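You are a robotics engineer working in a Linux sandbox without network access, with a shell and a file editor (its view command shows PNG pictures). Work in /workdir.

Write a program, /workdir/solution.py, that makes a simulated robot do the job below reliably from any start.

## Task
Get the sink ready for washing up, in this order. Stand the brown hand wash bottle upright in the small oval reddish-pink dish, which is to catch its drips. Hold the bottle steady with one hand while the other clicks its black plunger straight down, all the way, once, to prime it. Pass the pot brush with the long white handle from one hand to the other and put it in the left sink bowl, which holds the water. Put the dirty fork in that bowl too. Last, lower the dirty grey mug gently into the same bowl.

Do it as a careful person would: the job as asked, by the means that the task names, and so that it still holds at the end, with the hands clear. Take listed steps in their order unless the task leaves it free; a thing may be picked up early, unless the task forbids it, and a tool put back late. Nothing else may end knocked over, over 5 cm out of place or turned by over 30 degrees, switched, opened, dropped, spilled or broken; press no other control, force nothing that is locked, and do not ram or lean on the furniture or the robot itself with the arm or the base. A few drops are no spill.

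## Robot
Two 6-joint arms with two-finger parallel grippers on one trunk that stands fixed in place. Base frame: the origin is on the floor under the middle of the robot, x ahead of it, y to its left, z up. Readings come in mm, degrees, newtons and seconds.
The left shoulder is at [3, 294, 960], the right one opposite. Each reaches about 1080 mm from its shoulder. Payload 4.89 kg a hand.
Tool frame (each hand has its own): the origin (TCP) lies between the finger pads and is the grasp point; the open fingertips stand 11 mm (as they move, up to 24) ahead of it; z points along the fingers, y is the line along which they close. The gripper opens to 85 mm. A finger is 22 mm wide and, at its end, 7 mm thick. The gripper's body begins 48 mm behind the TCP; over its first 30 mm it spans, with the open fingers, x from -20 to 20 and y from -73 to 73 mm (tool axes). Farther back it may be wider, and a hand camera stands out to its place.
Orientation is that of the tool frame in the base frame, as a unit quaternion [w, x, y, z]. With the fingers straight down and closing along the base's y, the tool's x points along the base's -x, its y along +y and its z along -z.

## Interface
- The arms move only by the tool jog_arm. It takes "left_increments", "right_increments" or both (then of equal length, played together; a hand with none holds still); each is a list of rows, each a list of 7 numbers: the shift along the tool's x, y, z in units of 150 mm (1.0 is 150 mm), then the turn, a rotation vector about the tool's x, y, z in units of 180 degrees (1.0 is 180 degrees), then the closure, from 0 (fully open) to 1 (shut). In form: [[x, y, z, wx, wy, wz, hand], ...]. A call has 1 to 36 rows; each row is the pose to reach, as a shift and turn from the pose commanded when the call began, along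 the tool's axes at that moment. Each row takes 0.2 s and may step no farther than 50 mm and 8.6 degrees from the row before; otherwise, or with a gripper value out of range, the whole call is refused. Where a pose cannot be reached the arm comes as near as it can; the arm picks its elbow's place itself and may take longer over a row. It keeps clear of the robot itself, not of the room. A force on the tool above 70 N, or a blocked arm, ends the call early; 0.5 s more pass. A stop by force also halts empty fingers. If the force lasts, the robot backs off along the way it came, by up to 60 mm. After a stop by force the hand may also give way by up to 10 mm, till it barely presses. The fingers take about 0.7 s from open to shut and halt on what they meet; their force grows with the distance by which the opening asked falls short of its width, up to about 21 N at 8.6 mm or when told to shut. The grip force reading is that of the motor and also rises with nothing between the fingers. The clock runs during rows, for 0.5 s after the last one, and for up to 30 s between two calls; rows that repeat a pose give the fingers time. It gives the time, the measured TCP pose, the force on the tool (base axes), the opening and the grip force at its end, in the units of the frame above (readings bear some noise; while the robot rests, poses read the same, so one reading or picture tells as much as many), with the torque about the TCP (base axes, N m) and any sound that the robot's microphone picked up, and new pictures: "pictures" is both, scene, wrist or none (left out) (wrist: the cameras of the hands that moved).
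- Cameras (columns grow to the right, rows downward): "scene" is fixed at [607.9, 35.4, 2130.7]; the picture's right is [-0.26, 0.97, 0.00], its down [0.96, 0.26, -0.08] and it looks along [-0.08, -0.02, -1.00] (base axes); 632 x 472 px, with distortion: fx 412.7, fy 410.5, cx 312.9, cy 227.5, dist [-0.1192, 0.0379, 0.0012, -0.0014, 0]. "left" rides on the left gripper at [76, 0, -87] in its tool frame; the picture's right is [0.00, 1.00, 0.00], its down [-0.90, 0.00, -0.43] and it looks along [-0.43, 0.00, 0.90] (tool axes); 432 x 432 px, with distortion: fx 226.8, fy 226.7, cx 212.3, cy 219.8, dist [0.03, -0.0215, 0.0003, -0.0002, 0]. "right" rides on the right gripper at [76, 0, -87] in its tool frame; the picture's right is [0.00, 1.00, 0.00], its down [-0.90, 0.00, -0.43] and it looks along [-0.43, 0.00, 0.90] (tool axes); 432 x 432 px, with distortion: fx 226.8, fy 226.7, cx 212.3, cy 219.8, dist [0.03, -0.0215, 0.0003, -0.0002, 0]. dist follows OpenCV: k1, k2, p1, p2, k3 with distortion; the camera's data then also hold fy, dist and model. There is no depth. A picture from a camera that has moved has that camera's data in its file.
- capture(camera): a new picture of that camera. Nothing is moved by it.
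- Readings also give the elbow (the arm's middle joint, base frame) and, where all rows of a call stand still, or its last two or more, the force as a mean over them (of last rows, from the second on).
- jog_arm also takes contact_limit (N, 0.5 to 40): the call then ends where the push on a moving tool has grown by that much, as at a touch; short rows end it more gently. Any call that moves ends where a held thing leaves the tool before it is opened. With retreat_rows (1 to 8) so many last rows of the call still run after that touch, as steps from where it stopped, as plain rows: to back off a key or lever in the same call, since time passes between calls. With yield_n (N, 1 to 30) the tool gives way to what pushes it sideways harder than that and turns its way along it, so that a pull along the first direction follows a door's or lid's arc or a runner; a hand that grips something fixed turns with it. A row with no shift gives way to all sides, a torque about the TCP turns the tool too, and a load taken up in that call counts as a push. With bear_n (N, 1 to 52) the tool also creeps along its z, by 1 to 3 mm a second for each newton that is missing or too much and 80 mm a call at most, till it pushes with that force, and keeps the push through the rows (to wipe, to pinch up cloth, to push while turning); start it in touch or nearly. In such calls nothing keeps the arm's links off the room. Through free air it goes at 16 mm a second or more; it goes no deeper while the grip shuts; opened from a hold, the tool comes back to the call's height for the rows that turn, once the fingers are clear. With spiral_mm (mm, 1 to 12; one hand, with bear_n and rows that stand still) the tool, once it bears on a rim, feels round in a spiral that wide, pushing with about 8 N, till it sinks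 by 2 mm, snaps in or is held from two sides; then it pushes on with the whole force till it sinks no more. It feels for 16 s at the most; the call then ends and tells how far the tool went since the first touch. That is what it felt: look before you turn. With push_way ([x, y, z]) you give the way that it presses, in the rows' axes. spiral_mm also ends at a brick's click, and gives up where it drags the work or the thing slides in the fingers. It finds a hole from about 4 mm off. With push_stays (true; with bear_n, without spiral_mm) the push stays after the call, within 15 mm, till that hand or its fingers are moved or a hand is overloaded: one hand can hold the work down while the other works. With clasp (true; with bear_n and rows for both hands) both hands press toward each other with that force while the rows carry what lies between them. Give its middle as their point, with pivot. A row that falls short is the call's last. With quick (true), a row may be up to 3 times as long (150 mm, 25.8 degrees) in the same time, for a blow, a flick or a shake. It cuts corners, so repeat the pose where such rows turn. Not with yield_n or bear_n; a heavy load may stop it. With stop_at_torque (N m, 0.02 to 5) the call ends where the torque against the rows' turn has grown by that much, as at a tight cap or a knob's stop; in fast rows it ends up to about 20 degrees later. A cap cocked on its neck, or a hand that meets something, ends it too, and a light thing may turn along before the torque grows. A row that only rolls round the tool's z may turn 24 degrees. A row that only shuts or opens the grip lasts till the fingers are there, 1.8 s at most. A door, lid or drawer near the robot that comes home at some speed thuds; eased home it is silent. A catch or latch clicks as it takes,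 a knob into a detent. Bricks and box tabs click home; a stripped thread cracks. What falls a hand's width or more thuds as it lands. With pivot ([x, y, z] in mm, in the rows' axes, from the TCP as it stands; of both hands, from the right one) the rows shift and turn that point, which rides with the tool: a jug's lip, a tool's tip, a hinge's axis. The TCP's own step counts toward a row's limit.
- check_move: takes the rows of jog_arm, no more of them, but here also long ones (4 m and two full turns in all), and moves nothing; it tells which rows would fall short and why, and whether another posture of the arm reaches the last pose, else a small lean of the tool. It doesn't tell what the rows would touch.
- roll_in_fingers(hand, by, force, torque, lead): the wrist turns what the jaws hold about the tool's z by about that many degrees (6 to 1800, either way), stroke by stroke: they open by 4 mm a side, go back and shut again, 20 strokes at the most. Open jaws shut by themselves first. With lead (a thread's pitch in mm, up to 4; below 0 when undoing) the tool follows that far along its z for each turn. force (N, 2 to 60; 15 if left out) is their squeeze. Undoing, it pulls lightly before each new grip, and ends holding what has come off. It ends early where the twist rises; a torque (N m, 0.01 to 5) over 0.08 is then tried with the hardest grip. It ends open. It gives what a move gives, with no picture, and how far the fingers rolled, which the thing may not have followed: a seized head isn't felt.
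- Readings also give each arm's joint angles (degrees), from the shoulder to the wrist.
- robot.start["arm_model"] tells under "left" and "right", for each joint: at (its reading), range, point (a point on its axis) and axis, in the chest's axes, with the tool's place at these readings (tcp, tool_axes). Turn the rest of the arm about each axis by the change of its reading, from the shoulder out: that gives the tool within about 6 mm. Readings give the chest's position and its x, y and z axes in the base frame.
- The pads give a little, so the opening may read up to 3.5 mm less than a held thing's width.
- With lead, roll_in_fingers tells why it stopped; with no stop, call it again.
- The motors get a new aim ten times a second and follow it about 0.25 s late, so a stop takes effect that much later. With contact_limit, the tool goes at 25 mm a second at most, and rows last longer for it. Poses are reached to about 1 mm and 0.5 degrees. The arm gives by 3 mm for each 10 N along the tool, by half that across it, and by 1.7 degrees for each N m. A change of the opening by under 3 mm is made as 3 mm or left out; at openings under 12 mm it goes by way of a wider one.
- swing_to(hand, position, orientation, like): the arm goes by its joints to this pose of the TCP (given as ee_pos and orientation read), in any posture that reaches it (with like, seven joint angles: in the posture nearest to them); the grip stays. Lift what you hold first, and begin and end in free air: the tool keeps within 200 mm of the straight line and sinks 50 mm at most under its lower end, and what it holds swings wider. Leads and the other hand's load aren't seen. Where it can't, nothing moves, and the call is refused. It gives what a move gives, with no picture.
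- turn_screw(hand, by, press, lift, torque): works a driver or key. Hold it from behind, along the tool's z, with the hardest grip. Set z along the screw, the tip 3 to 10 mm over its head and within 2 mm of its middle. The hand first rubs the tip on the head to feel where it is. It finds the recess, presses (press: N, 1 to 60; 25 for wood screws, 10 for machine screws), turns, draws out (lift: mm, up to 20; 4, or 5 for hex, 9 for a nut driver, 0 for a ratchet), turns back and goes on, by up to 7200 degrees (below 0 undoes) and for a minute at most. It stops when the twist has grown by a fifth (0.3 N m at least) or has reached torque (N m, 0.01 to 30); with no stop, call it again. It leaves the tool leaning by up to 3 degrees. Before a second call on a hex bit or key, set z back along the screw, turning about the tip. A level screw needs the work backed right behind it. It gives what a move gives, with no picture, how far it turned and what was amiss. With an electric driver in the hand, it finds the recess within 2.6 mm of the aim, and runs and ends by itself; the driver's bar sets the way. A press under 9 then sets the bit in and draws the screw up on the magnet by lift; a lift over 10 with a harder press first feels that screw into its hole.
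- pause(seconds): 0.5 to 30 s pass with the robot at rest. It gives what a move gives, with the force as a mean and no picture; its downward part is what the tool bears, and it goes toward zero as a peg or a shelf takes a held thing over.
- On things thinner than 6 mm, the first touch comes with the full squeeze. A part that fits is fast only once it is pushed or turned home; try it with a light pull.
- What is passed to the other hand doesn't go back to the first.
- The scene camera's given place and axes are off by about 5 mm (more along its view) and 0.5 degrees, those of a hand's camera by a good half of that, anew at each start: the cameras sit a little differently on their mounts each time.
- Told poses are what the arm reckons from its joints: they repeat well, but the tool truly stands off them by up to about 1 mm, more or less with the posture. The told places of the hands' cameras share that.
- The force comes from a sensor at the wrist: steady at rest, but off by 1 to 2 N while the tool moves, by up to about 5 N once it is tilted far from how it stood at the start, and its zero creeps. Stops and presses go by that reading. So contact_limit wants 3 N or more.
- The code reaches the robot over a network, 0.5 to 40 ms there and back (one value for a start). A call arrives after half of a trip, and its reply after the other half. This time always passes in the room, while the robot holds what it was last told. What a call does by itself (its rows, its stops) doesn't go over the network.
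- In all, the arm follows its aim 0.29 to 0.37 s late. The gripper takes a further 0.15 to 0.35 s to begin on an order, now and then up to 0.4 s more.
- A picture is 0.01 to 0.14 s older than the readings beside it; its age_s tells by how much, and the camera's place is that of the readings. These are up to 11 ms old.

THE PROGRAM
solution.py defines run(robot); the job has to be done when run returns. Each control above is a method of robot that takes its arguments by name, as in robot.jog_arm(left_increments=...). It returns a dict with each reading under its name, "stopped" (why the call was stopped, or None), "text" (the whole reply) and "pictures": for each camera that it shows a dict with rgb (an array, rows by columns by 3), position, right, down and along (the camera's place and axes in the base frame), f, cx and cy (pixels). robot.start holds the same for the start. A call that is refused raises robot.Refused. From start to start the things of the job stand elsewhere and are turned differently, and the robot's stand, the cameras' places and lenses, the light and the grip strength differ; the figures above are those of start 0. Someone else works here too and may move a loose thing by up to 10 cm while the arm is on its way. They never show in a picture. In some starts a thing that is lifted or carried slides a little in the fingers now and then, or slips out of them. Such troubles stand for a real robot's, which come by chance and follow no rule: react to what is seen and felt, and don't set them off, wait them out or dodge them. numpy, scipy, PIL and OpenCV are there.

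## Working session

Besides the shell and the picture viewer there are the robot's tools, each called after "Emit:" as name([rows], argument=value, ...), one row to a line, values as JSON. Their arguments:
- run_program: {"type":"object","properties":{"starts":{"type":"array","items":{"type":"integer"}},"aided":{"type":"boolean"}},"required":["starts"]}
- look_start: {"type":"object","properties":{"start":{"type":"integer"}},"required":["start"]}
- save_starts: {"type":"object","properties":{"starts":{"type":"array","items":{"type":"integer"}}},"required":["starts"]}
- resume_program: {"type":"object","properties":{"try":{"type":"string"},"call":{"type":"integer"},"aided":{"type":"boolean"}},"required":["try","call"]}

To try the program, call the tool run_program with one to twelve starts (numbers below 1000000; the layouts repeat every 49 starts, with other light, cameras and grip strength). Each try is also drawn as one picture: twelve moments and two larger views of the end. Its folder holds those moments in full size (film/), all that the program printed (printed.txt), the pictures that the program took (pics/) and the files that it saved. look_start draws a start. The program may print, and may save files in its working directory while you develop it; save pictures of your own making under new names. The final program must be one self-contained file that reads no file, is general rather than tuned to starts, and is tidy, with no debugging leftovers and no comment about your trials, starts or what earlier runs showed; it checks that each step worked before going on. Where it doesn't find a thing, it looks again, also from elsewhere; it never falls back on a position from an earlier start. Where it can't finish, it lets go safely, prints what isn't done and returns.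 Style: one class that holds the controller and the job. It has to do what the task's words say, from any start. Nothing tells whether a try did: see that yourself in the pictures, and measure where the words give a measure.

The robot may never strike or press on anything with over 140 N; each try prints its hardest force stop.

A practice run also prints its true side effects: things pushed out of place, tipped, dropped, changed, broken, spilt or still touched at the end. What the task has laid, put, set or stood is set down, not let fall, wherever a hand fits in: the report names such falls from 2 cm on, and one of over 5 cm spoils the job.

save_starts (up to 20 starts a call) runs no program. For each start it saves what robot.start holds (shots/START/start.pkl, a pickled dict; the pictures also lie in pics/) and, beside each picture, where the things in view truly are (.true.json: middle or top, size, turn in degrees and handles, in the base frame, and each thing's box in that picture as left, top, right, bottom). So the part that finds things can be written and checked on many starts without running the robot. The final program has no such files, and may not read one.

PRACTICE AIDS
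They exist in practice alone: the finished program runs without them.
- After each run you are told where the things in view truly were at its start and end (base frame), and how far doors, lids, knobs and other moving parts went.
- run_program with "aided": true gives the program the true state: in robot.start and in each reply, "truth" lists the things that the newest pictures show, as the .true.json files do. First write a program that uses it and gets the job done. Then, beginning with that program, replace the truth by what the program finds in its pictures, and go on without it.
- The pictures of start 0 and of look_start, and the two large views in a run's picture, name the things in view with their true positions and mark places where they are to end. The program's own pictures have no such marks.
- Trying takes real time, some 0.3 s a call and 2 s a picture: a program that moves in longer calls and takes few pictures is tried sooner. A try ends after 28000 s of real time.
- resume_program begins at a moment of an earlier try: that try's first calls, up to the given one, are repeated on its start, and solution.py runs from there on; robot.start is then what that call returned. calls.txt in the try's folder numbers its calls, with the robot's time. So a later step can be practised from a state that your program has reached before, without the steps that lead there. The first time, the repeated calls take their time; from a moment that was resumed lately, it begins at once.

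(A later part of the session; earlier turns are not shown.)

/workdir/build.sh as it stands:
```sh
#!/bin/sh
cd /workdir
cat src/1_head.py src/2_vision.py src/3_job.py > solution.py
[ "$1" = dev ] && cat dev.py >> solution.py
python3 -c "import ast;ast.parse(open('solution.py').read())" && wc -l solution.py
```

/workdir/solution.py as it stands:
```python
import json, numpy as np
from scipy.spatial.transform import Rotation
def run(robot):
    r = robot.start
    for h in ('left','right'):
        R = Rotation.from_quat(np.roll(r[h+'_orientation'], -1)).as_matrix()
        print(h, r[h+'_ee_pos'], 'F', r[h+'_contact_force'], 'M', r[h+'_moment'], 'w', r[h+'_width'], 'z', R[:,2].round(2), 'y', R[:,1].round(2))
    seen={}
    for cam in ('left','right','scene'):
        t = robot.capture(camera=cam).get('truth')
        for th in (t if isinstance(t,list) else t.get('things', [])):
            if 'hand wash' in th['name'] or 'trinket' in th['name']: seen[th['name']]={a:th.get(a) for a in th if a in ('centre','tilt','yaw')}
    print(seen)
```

```bash
cd /workdir && ./build.sh && cat src/1_head.py | sed -n 1,330p
```

```text
1600 solution.py
"""Get the sink ready for washing up.

The hand wash bottle is stood in the dish and primed, the pot brush is passed
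from hand to hand into the left bowl, and the fork and the mug follow it.

Lengths are in mm and angles in degrees; a pose is a 4 x 4 matrix in the base
frame. The sink frame lies on the floor under the middle of the left bowl, with
x toward the wall and y to the left. It is found anew in the first pictures.
"""
import contextlib

import cv2
import numpy as np
from scipy.spatial.transform import Rotation

HANDS = ("left", "right")
OTHER = {"left": "right", "right": "left"}
SIDE = {"left": 1.0, "right": -1.0}
OPEN = 85.0


# ---------------------------------------------------------------- geometry

def shift(x, y, z):
    """Translations; the arguments may be arrays."""
    offset = np.stack(np.broadcast_arrays(x, y, z), -1)
    pose = np.zeros(offset.shape[:-1] + (4, 4)) + np.eye(4)
    pose[..., :3, 3] = offset
    return pose


def turn(axis, degrees):
    """Rotations about "x", "y" or "z"; the angle may be an array."""
    angle = np.radians(degrees)
    i, j = {"x": (1, 2), "y": (2, 0), "z": (0, 1)}[axis]
    pose = np.zeros(np.shape(angle) + (4, 4)) + np.eye(4)
    pose[..., i, i] = pose[..., j, j] = np.cos(angle)
    pose[..., j, i] = np.sin(angle)
    pose[..., i, j] = -np.sin(angle)
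    return pose


def pointing(heading, dip, roll=0.0):
    """Tool orientations: fingers toward `heading`, `dip` under the level."""
    return turn("z", heading) @ turn("y", np.add(dip, 90.0)) @ turn("z", roll)


def apply(pose, points):
    """Points (..., n, 3) carried by poses (..., 4, 4)."""
    return points @ np.swapaxes(pose[..., :3, :3], -1, -2) + pose[..., None, :3, 3]


def place_of(pose):
    return pose[..., :3, 3]


def heading_of(pose):
    return np.degrees(np.arctan2(pose[..., 1, 0], pose[..., 0, 0]))


def flat(pose):
    """The x, y and heading of a pose."""
    return np.r_[place_of(pose)[:2], heading_of(pose)]


def upright(pose):
    return pose[2, 2] > np.cos(np.radians(6))


def length(vectors):
    return np.sqrt(np.sum(np.square(vectors), -1))


def wrap(angle, period=360.0):
    return (angle + period / 2) % period - period / 2


def apart(a, b):
    """Distance and angle between poses."""
    trace = np.sum(a[..., :3, :3] * b[..., :3, :3], (-1, -2))
    return length(place_of(a) - place_of(b)), np.degrees(np.arccos(np.clip((trace - 1) / 2, -1, 1)))


def blend(a, b, shares):
    """Poses on the straight way from a to b."""
    shares = np.asarray(shares, float)[:, None]
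    twist = Rotation.from_matrix(a[:3, :3].T @ b[:3, :3]).as_rotvec()
    poses = shift(*(place_of(a) + shares * (place_of(b) - place_of(a))).T)
    poses[:, :3, :3] = a[:3, :3] @ Rotation.from_rotvec(shares * twist).as_matrix()
    return poses


def paced(poses, pace, joints):
    """A fine chain of poses thinned to rows of at most `pace` mm that start and end softly and rush no joint."""
    distance, angle = apart(poses[:-1], poses[1:])
    swing = np.abs(wrap(np.diff(joints, axis=0))).max(1)
    done = np.r_[0, np.cumsum(np.max([distance / pace, angle / min(7.0, 2 + pace / 6), swing / 9], 0))]
    count = int(np.ceil(done[-1])) + (2 if pace > 15 else 1)
    speed = np.minimum(np.minimum(np.arange(count) + 1, count - np.arange(count)), 3 if pace > 15 else 1)
    marks = np.interp(np.cumsum(speed) / speed.sum() * done[-1], done, np.arange(len(poses)))
    below = np.minimum(marks.astype(int), len(poses) - 2)
    return np.concatenate([blend(poses[i], poses[i + 1], [mark - i]) for i, mark in zip(below, marks)])


def connect(start, goal, clear, draw):
    """Corners of a clear way between two states, by random trees grown from both ends, or None."""
    def advance(a, b):
        states = np.linspace(a, b, int(length(b - a) / 14) + 2)[1:]
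        blocked = np.flatnonzero(~clear(states))
        return (b, True) if not len(blocked) else (states[blocked[0] - 2] if blocked[0] > 2 else None, False)

    def grow(tree, target):
        branch = min(tree, key=lambda chain: length(chain[-1] - target))
        state, arrived = advance(branch[-1], target)
        if state is not None:
            tree.append(branch + [state])
        return state, arrived

    if advance(start, goal)[1]:
        return [start, goal]
    trees = [[start]], [[goal]]
    for count in range(400):
        state, _ = grow(trees[count % 2], draw(count))
        if state is not None and grow(trees[1 - count % 2], state)[1]:
            break
    else:
        return None
    way = trees[0][-1] + trees[1][-1][-2::-1]
    for share in (0.5, 0.3, 0.7, 0.5, 0.25, 0.5):
        dense = [p for a, b in zip(way, way[1:]) for p in (a, a + share * (b - a))] + [goal]
        way, i = [start], 0
        while i < len(dense) - 1:
            i = next(j for j in range(len(dense) - 1, i, -1) if j == i + 1 or advance(dense[i], dense[j])[1])
            way.append(dense[i])
    return way


def cheapest(cost, further_cost, batch=1):
    """Index and total of the best choice; `further_cost` of indices is only asked for while it can matter."""
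    best, total = None, np.inf
    order = np.argsort(cost)
    for part in np.split(order, np.arange(batch, len(order), batch)):
        if cost[part[0]] >= total:
            break
        totals = cost[part] + further_cost(part)
        if totals.min() < total:
            best, total = part[np.argmin(totals)], totals.min()
    return best, total


def grid(*values):
    """All combinations of the values, as flat arrays."""
    return [v.ravel().astype(float) for v in np.meshgrid(*values, indexing="ij")]


def beads(start, end, radius, count):
    """Spheres (x, y, z, radius) strung along a line."""
    return np.c_[np.linspace(start, end, count), np.full(count, radius)]


def ring(rx, ry, z, count):
    angle = np.arange(count) * 2 * np.pi / count
    return np.c_[rx * np.cos(angle), ry * np.sin(angle), np.full(count, float(z))]


def box_distance(points, boxes):
    """Signed distance to the nearest of the boxes (x0, x1, y0, y1, z0, z1)."""
    nearest = np.full(points.shape[:-1], np.inf, np.float32)
    x, y, z = np.moveaxis(points, -1, 0)
    for x0, x1, y0, y1, z0, z1 in boxes:
        dx, dy, dz = np.maximum(x0 - x, x - x1), np.maximum(y0 - y, y - y1), np.maximum(z0 - z, z - z1)
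        outside = np.sqrt(np.maximum(dx, 0) ** 2 + np.maximum(dy, 0) ** 2 + np.maximum(dz, 0) ** 2)
        nearest = np.minimum(nearest, outside + np.minimum(np.maximum(np.maximum(dx, dy), dz), 0))
    return nearest


def sphere_distance(points, spheres):
    """Distance from points (..., n, 3) to the nearest of the spheres (..., m, 4)."""
    centres = spheres[..., :3]
    square = (np.sum(points ** 2, -1)[..., None] + np.sum(centres ** 2, -1)[..., None, :]
              - 2 * points @ np.swapaxes(centres, -1, -2))
    return np.min(np.sqrt(np.maximum(square, 0)) - spheres[..., None, :, 3], -1)


def carried(pose, spheres):
    """Spheres (n, 4) carried by poses (..., 4, 4)."""
    centres = apply(pose, spheres[:, :3])
    return np.concatenate([centres, np.broadcast_to(spheres[:, 3:], centres.shape[:-1] + (1,))], -1)


# --------------------------------------------------------------- the robot

ARM_ROOT = np.array([60.0, 420.0, 960.0])  # of the left arm; the right one is its mirror image
UPPER_ARM, FOREARM, WRIST_LINK, TOOL_LENGTH = 425.0, 392.0, 100.0, 242.0
SHOULDER_OUT, ELBOW_OUT, WRIST_OUT = 138.0, 7.0, 134.0
JOINT_LOW = np.array([-150.0, -75.0, 8.0, -60.0, 16.0, -170.0])
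JOINT_HIGH = np.array([150.0, 100.0, 158.0, 266.0, 164.0, 170.0])
JOINT_LEVER = np.array([9.0, 9.0, 7.0, 3.5, 3.5, 1.2])  # mm that a degree of each joint is worth
ELBOW, ELBOW_ROOM = slice(6, 11), 40.0  # the robot keeps the other arm farther from these of an arm's spheres
STAND = [(-220, 170, -540, 540, 0, 800), (-130, -55, -40, 40, 700, 1500), (-150, 50, -130, 130, 1430, 1640)]
CAMERA_MOUNT = shift(76.0, 0.0, -87.0) @ turn("y", -25.5) @ turn("z", 90.0)


def arm_frames(hand, joints):
    """Tool poses and spheres round the links for joint angles (..., 6)."""
    q = np.radians(joints)[..., None]
    mirror = np.array([1.0, SIDE[hand], 1.0])
    east, north, up = np.eye(3)
    ahead = np.cos(q[..., 0, :]) * east - np.sin(q[..., 0, :]) * north
    aside = np.sin(q[..., 0, :]) * east + np.cos(q[..., 0, :]) * north

    def leaning(angle):
        return np.sin(angle) * ahead + np.cos(angle) * up

    upper, fore = leaning(q[..., 1, :]), leaning(q[..., 1, :] + q[..., 2, :])
    pitch = q[..., 1, :] + q[..., 2, :] - q[..., 3, :]
    link = leaning(pitch + np.pi / 2)
    z = leaning(pitch + np.pi) * np.sin(q[..., 4, :]) - aside * np.cos(q[..., 4, :])
    x = np.cross(z, link) * np.sin(q[..., 5, :]) - link * np.cos(q[..., 5, :])
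    shoulder = ARM_ROOT - SHOULDER_OUT * aside
    elbow = ARM_ROOT - ELBOW_OUT * aside + UPPER_ARM * upper
    wrist1 = elbow + FOREARM * fore
    wrist2 = wrist1 - (WRIST_OUT - ELBOW_OUT) * aside
    wrist3 = wrist2 + WRIST_LINK * link
    balls = [(shoulder + d * aside, radius) for d, radius in ((130, 61), (50, 61), (-18, 78))]
    balls += [(shoulder + d * upper, 56) for d in (70, 140, 210, 280, 350)]
    balls += [(elbow - d * aside, 66) for d in (0, 70, 140)]
    balls += [(elbow + d * fore, 48) for d in (75, 135, 195, 255, 315)]
    balls += [(wrist1 - d * aside, 60) for d in (-3, 42, 85)]
    balls += [(wrist2 + d * link, 56) for d in (-6, 50)]
    balls += [(wrist3 - 8 * z, 52), (wrist3 + 42 * z, 46), (wrist3 + 82 * z, 43)]
    centres = np.stack([centre for centre, _ in balls], -2) * mirror
    radii = np.broadcast_to(np.array([[r] for _, r in balls], float), centres.shape[:-1] + (1,))
    tool = shift(*np.moveaxis((wrist3 + TOOL_LENGTH * z) * mirror, -1, 0))
    tool[..., :3, :3] = np.stack([x * mirror, np.cross(z * mirror, x * mirror), z * mirror], -1)
    return tool, np.concatenate([centres, radii], -1)


def arm_joints(hand, tool):
    """Joint angles, elbow up and wrist unflipped, for tool poses; those out of reach get a singular posture."""
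    mirror = np.array([1.0, SIDE[hand], 1.0])
    x, z = tool[..., :3, 0] * mirror, tool[..., :3, 2] * mirror
    wrist = place_of(tool) * mirror - TOOL_LENGTH * z - ARM_ROOT
    swing = np.arctan2(wrist[..., 1], wrist[..., 0]) + np.arcsin(np.minimum(WRIST_OUT / length(wrist[..., :2]), 1))
    ahead = np.stack([np.cos(swing), np.sin(swing), 0 * swing], -1)
    bend = np.arccos(np.clip(z[..., 0] * ahead[..., 1] - z[..., 1] * ahead[..., 0], -1, 1))
    pitch = np.arctan2(np.sum(z * ahead, -1), z[..., 2])
    link = np.sin(pitch)[..., None] * [0.0, 0.0, 1.0] - np.cos(pitch)[..., None] * ahead
    out = np.sum((wrist - WRIST_LINK * link) * ahead, -1)
    high = wrist[..., 2] - WRIST_LINK * link[..., 2]
    elbow = np.arccos(np.clip((out ** 2 + high ** 2 - UPPER_ARM ** 2 - FOREARM ** 2) / 2 / UPPER_ARM / FOREARM, -1, 1))
    lean = np.arctan2(out, high) - np.arctan2(FOREARM * np.sin(elbow), UPPER_ARM + FOREARM * np.cos(elbow))
    roll = np.arctan2(np.sum(x * np.cross(z, link), -1), -np.sum(x * link, -1))
    joints = np.degrees(np.stack([-swing, lean, elbow, lean + elbow + np.pi - pitch, bend, roll], -1))
    joints[..., 3] = wrap(joints[..., 3] - 103) + 103
    return joints


def posture_slack(joints, opening):
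    """Degrees to the nearest joint limit, singular posture or touch of knuckles and wrist; below 0 if beyond one."""
    lean, fore = np.radians(joints[..., 1]), np.radians(joints[..., 1] + joints[..., 2])
    reach = (UPPER_ARM * np.sin(lean) + FOREARM * np.sin(fore)
             + WRIST_LINK * np.cos(fore - np.radians(joints[..., 3])))
    sharpest_bend = 154 - max(opening - 44, 0) / 4 + wrap(joints[..., 5] - 58, 180) ** 2 / 300
    return np.min([np.min(np.minimum(joints - JOINT_LOW, JOINT_HIGH - joints), -1), (reach - 90) / 4,
                   sharpest_bend - joints[..., 4]], 0)


def fingertip(opening):
    """How far the fingertips stand ahead of the TCP."""
    return np.sqrt(57.0 ** 2 - (opening / 2 - 5.2) ** 2) - 32.6


def gripper_spheres(opening):
    """Spheres round the gripper and its camera, in the tool frame; those of the fingers come first."""
    half, tip = opening / 2, fingertip(opening)
    knuckle = np.interp(opening, [0, 42, 85], [56, 61, 68]), np.interp(opening, [0, 42, 85], [-68, -77, -91])
    quarter = np.vstack([[(7, half + 4, tip - 4, 4.5), (5, half + 7, tip - 14, 7.5), (5, half + 7, tip - 27, 7.5),
                          (8, half + 10, tip - 46, 11)],
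                         beads((6, half + 24, tip - 54), (6, knuckle[0] - 2, knuckle[1]), 11, 4)])
    fingers = (quarter[:, None] * [(1, 1, 1, 1), (1, -1, 1, 1), (-1, 1, 1, 1), (-1, -1, 1, 1)]).reshape(-1, 4)
    body = [(0, 16, -70, 23), (0, -16, -70, 23), (0, 28, -90, 23), (0, -28, -90, 23), (0, 0, -122, 41),
            (82, 0, -101, 23), (55, 0, -114, 14), (-44, 0, -96, 18), (-44, 0, -116, 18)]
    return np.vstack([fingers, body])


# ------------------------------------------------ the kitchen (sink frame)

COUNTER, DECK, WATER, BOWL_FLOOR, COUNTER_EDGE, WALL = 910.0, 913.0, 800.0, 750.0, -328.0, 315.0
BOWLS = {"left": (-12.0, 0.0, 190.0, 190.0), "right": (-12.0, -390.0, 190.0, 177.0)}  # middle, half size
DRAIN = np.array([[5.0, 22.0, 755.0, 46.0]])  # a sphere round the plug of the left bowl
FURNITURE = [
    (WALL, 900, -3000, 3000, 0, 2600), (-2000, 900, 1330, 3000, 0, 2600),  # walls
    (-500, -320, -1250, -560, 0, 880),                                 # dishwasher door
    (-152, 290, 250, 595, 900, 1046), (55, 290, 252, 605, 900, 1110),  # dish rack
    (72, 304, 222, 578, 1120, 1138), (80, 296, 234, 566, 1100, 1120),  # baking pan
    (268, WALL, -325, -48, 900, 1182),                                 # cutting board
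    (225, WALL, -620, -330, 900, 1085), (110, WALL, -900, -610, 900, 1180),  # sponges and brushes
    (-330, -10, -1150, -765, 900, 1235),                               # jug and cups
]
FITTINGS = np.vstack([
    beads((240, -187, 930), (240, -187, 1020), 30, 4), beads((240, -187, 1050), (238, -190, 1350), 20, 11),
    beads((230, -230, 990), (218, -256, 1078), 20, 4), beads((215, -203, 1153), (29, -329, 1154), 18, 9),
    beads((226, -200, 1385), (185, -236, 1445), 22, 3), beads((160, -258, 1463), (118, -293, 1463), 22, 3),
    beads((92, -315, 1445), (52, -349, 1385), 22, 3), beads((42, -358, 1350), (40, -358, 1052), 23, 12),  # tap
    beads((272, 61, 935), (272, 61, 1025), 28, 4), beads((257, 92, 935), (257, 92, 1025), 28, 4),
    [(264, 76, 1050, 24), (263, 75, 1075, 16), (243, 65, 1080, 10)],  # the other soap bottle
])


def bowl_inset(points, bowl):
    """How far points lie inside the walls of a bowl, seen from above."""
    x, y, half_x, half_y = BOWLS[bowl]
    dx, dy = np.abs(points[..., 0] - x) - half_x + 65, np.abs(points[..., 1] - y) - half_y + 65
    return 65 - np.hypot(np.maximum(dx, 0), np.maximum(dy, 0)) - np.minimum(np.maximum(dx, dy), 0)


def basin_inset(points):
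    """How far points lie inside either of the bowls."""
    return np.maximum(bowl_inset(points, "left"), bowl_inset(points, "right"))


def top_height(x, y):
    """The height of the sink's deck or of the counter round it."""
    return np.where((x > -247) & (y > -610) & (y < 237), DECK, COUNTER)


def kitchen_distance(points):
    """Signed distance to the counter, the sink and what stands round it."""
    x, y, z = np.moveaxis(points, -1, 0)
```

```bash
cd /workdir; ls runs/085_start199/pics runs/084_start199/pics
```

```text
runs/084_start199/pics:
092_left.json
092_left.png
093_right.json
093_right.png
094_scene.json
094_scene.png

runs/085_start199/pics:
091_left.json
091_left.png
092_right.json
092_right.png
093_scene.json
093_scene.png
```

```bash
cd /workdir && sed -n 330,420p src/1_head.py; python3 -c "
from PIL import Image
a=Image.open('runs/085_start199/pics/092_right.png').resize((864,864)); b=Image.open('runs/084_start199/pics/093_right.png').resize((864,864))
c=Image.new('RGB',(1728,864)); c.paste(a,(0,0)); c.paste(b,(864,0)); c.save('v/n199.png')"
```

```text
    x, y, z = np.moveaxis(points, -1, 0)
    inset = basin_inset(points) - 0.04 * np.maximum(DECK - z, 0)
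    free, above, deep = np.maximum(inset, COUNTER_EDGE - x), z - top_height(x, y), z - BOWL_FLOOR
    gap = np.hypot(np.maximum(free, 0), np.maximum(above, 0)) + np.minimum(np.maximum(free, above), 0)
    fillet = 28 - np.hypot(np.maximum(28 - inset, 0), np.maximum(28 - deep, 0))
    in_bowl = (inset > 0) & (above < 0)
    gap = np.where(in_bowl, np.minimum(gap, np.where(inset < 28, np.where(deep < 28, fillet, gap), deep)), gap)
    return np.minimum(np.minimum(gap, box_distance(points, FURNITURE)), sphere_distance(points, FITTINGS))


# --------------------------------------------------------------- the things
# Upright things have their origin under their middle. The bottle's nozzle points along -y,
# the mug's handle, the fork's prongs and the brush's head along x.

COLLAR, PUMP_TOP, PUMP_STROKE, DISH_FLOOR, MUG_HEIGHT, MUG_WALL = 172.0, 218.0, 12.0, 4.0, 95.0, 37.0
MIDDLE = {"bottle": (0, 0, 130), "dish": (0, 0, 10), "brush": (0, 0, 0), "fork": (0, 0, 8), "mug": (0, 0, 60)}
BULK = {
    "bottle": np.vstack([beads((0, 0, 28), (0, 0, 128), 31, 5), beads((0, 0, 165), (0, 0, 207), 15, 3),
                         [(0, -26, 210, 10)]]),
    "dish": np.c_[np.vstack([ring(44, 30, 10, 10), [(0, 0, 8)]]), np.full(11, 12.0)],
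    "brush": np.vstack([beads((-100, 0, 0), (50, 0, 0), 11, 9), beads((84, -13, 4), (84, 13, 4), 22, 2)]),
    "fork": np.vstack([beads((-90, 0, 8), (20, 0, 8), 8, 8), beads((42, 0, 13), (88, 0, 13), 13, 3)]),
    "mug": np.vstack([np.c_[ring(24, 24, z, 6), np.full(6, 18.0)] for z in (17, 47, 79)]
                     + [beads((56, 0, 35), (56, 0, 72), 15, 2)]),
}
```

View /workdir/v/n199.png

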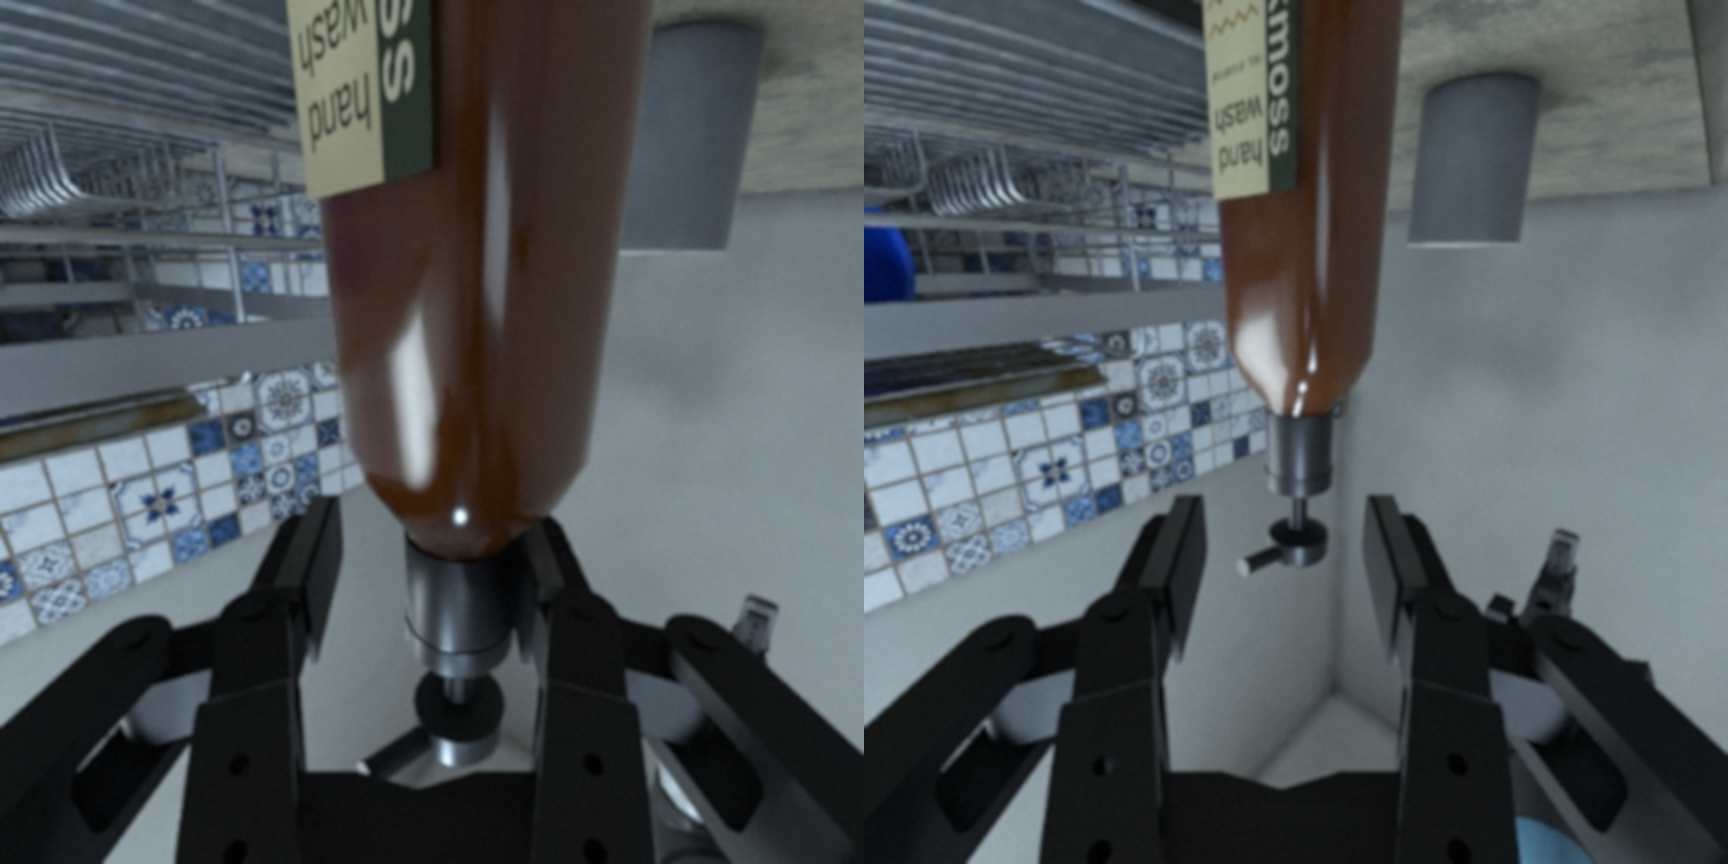

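```bash
cd /workdir && ./build.sh && cmp solution.py solution_v14.py && echo same
```

```text
1600 solution.py
same
```

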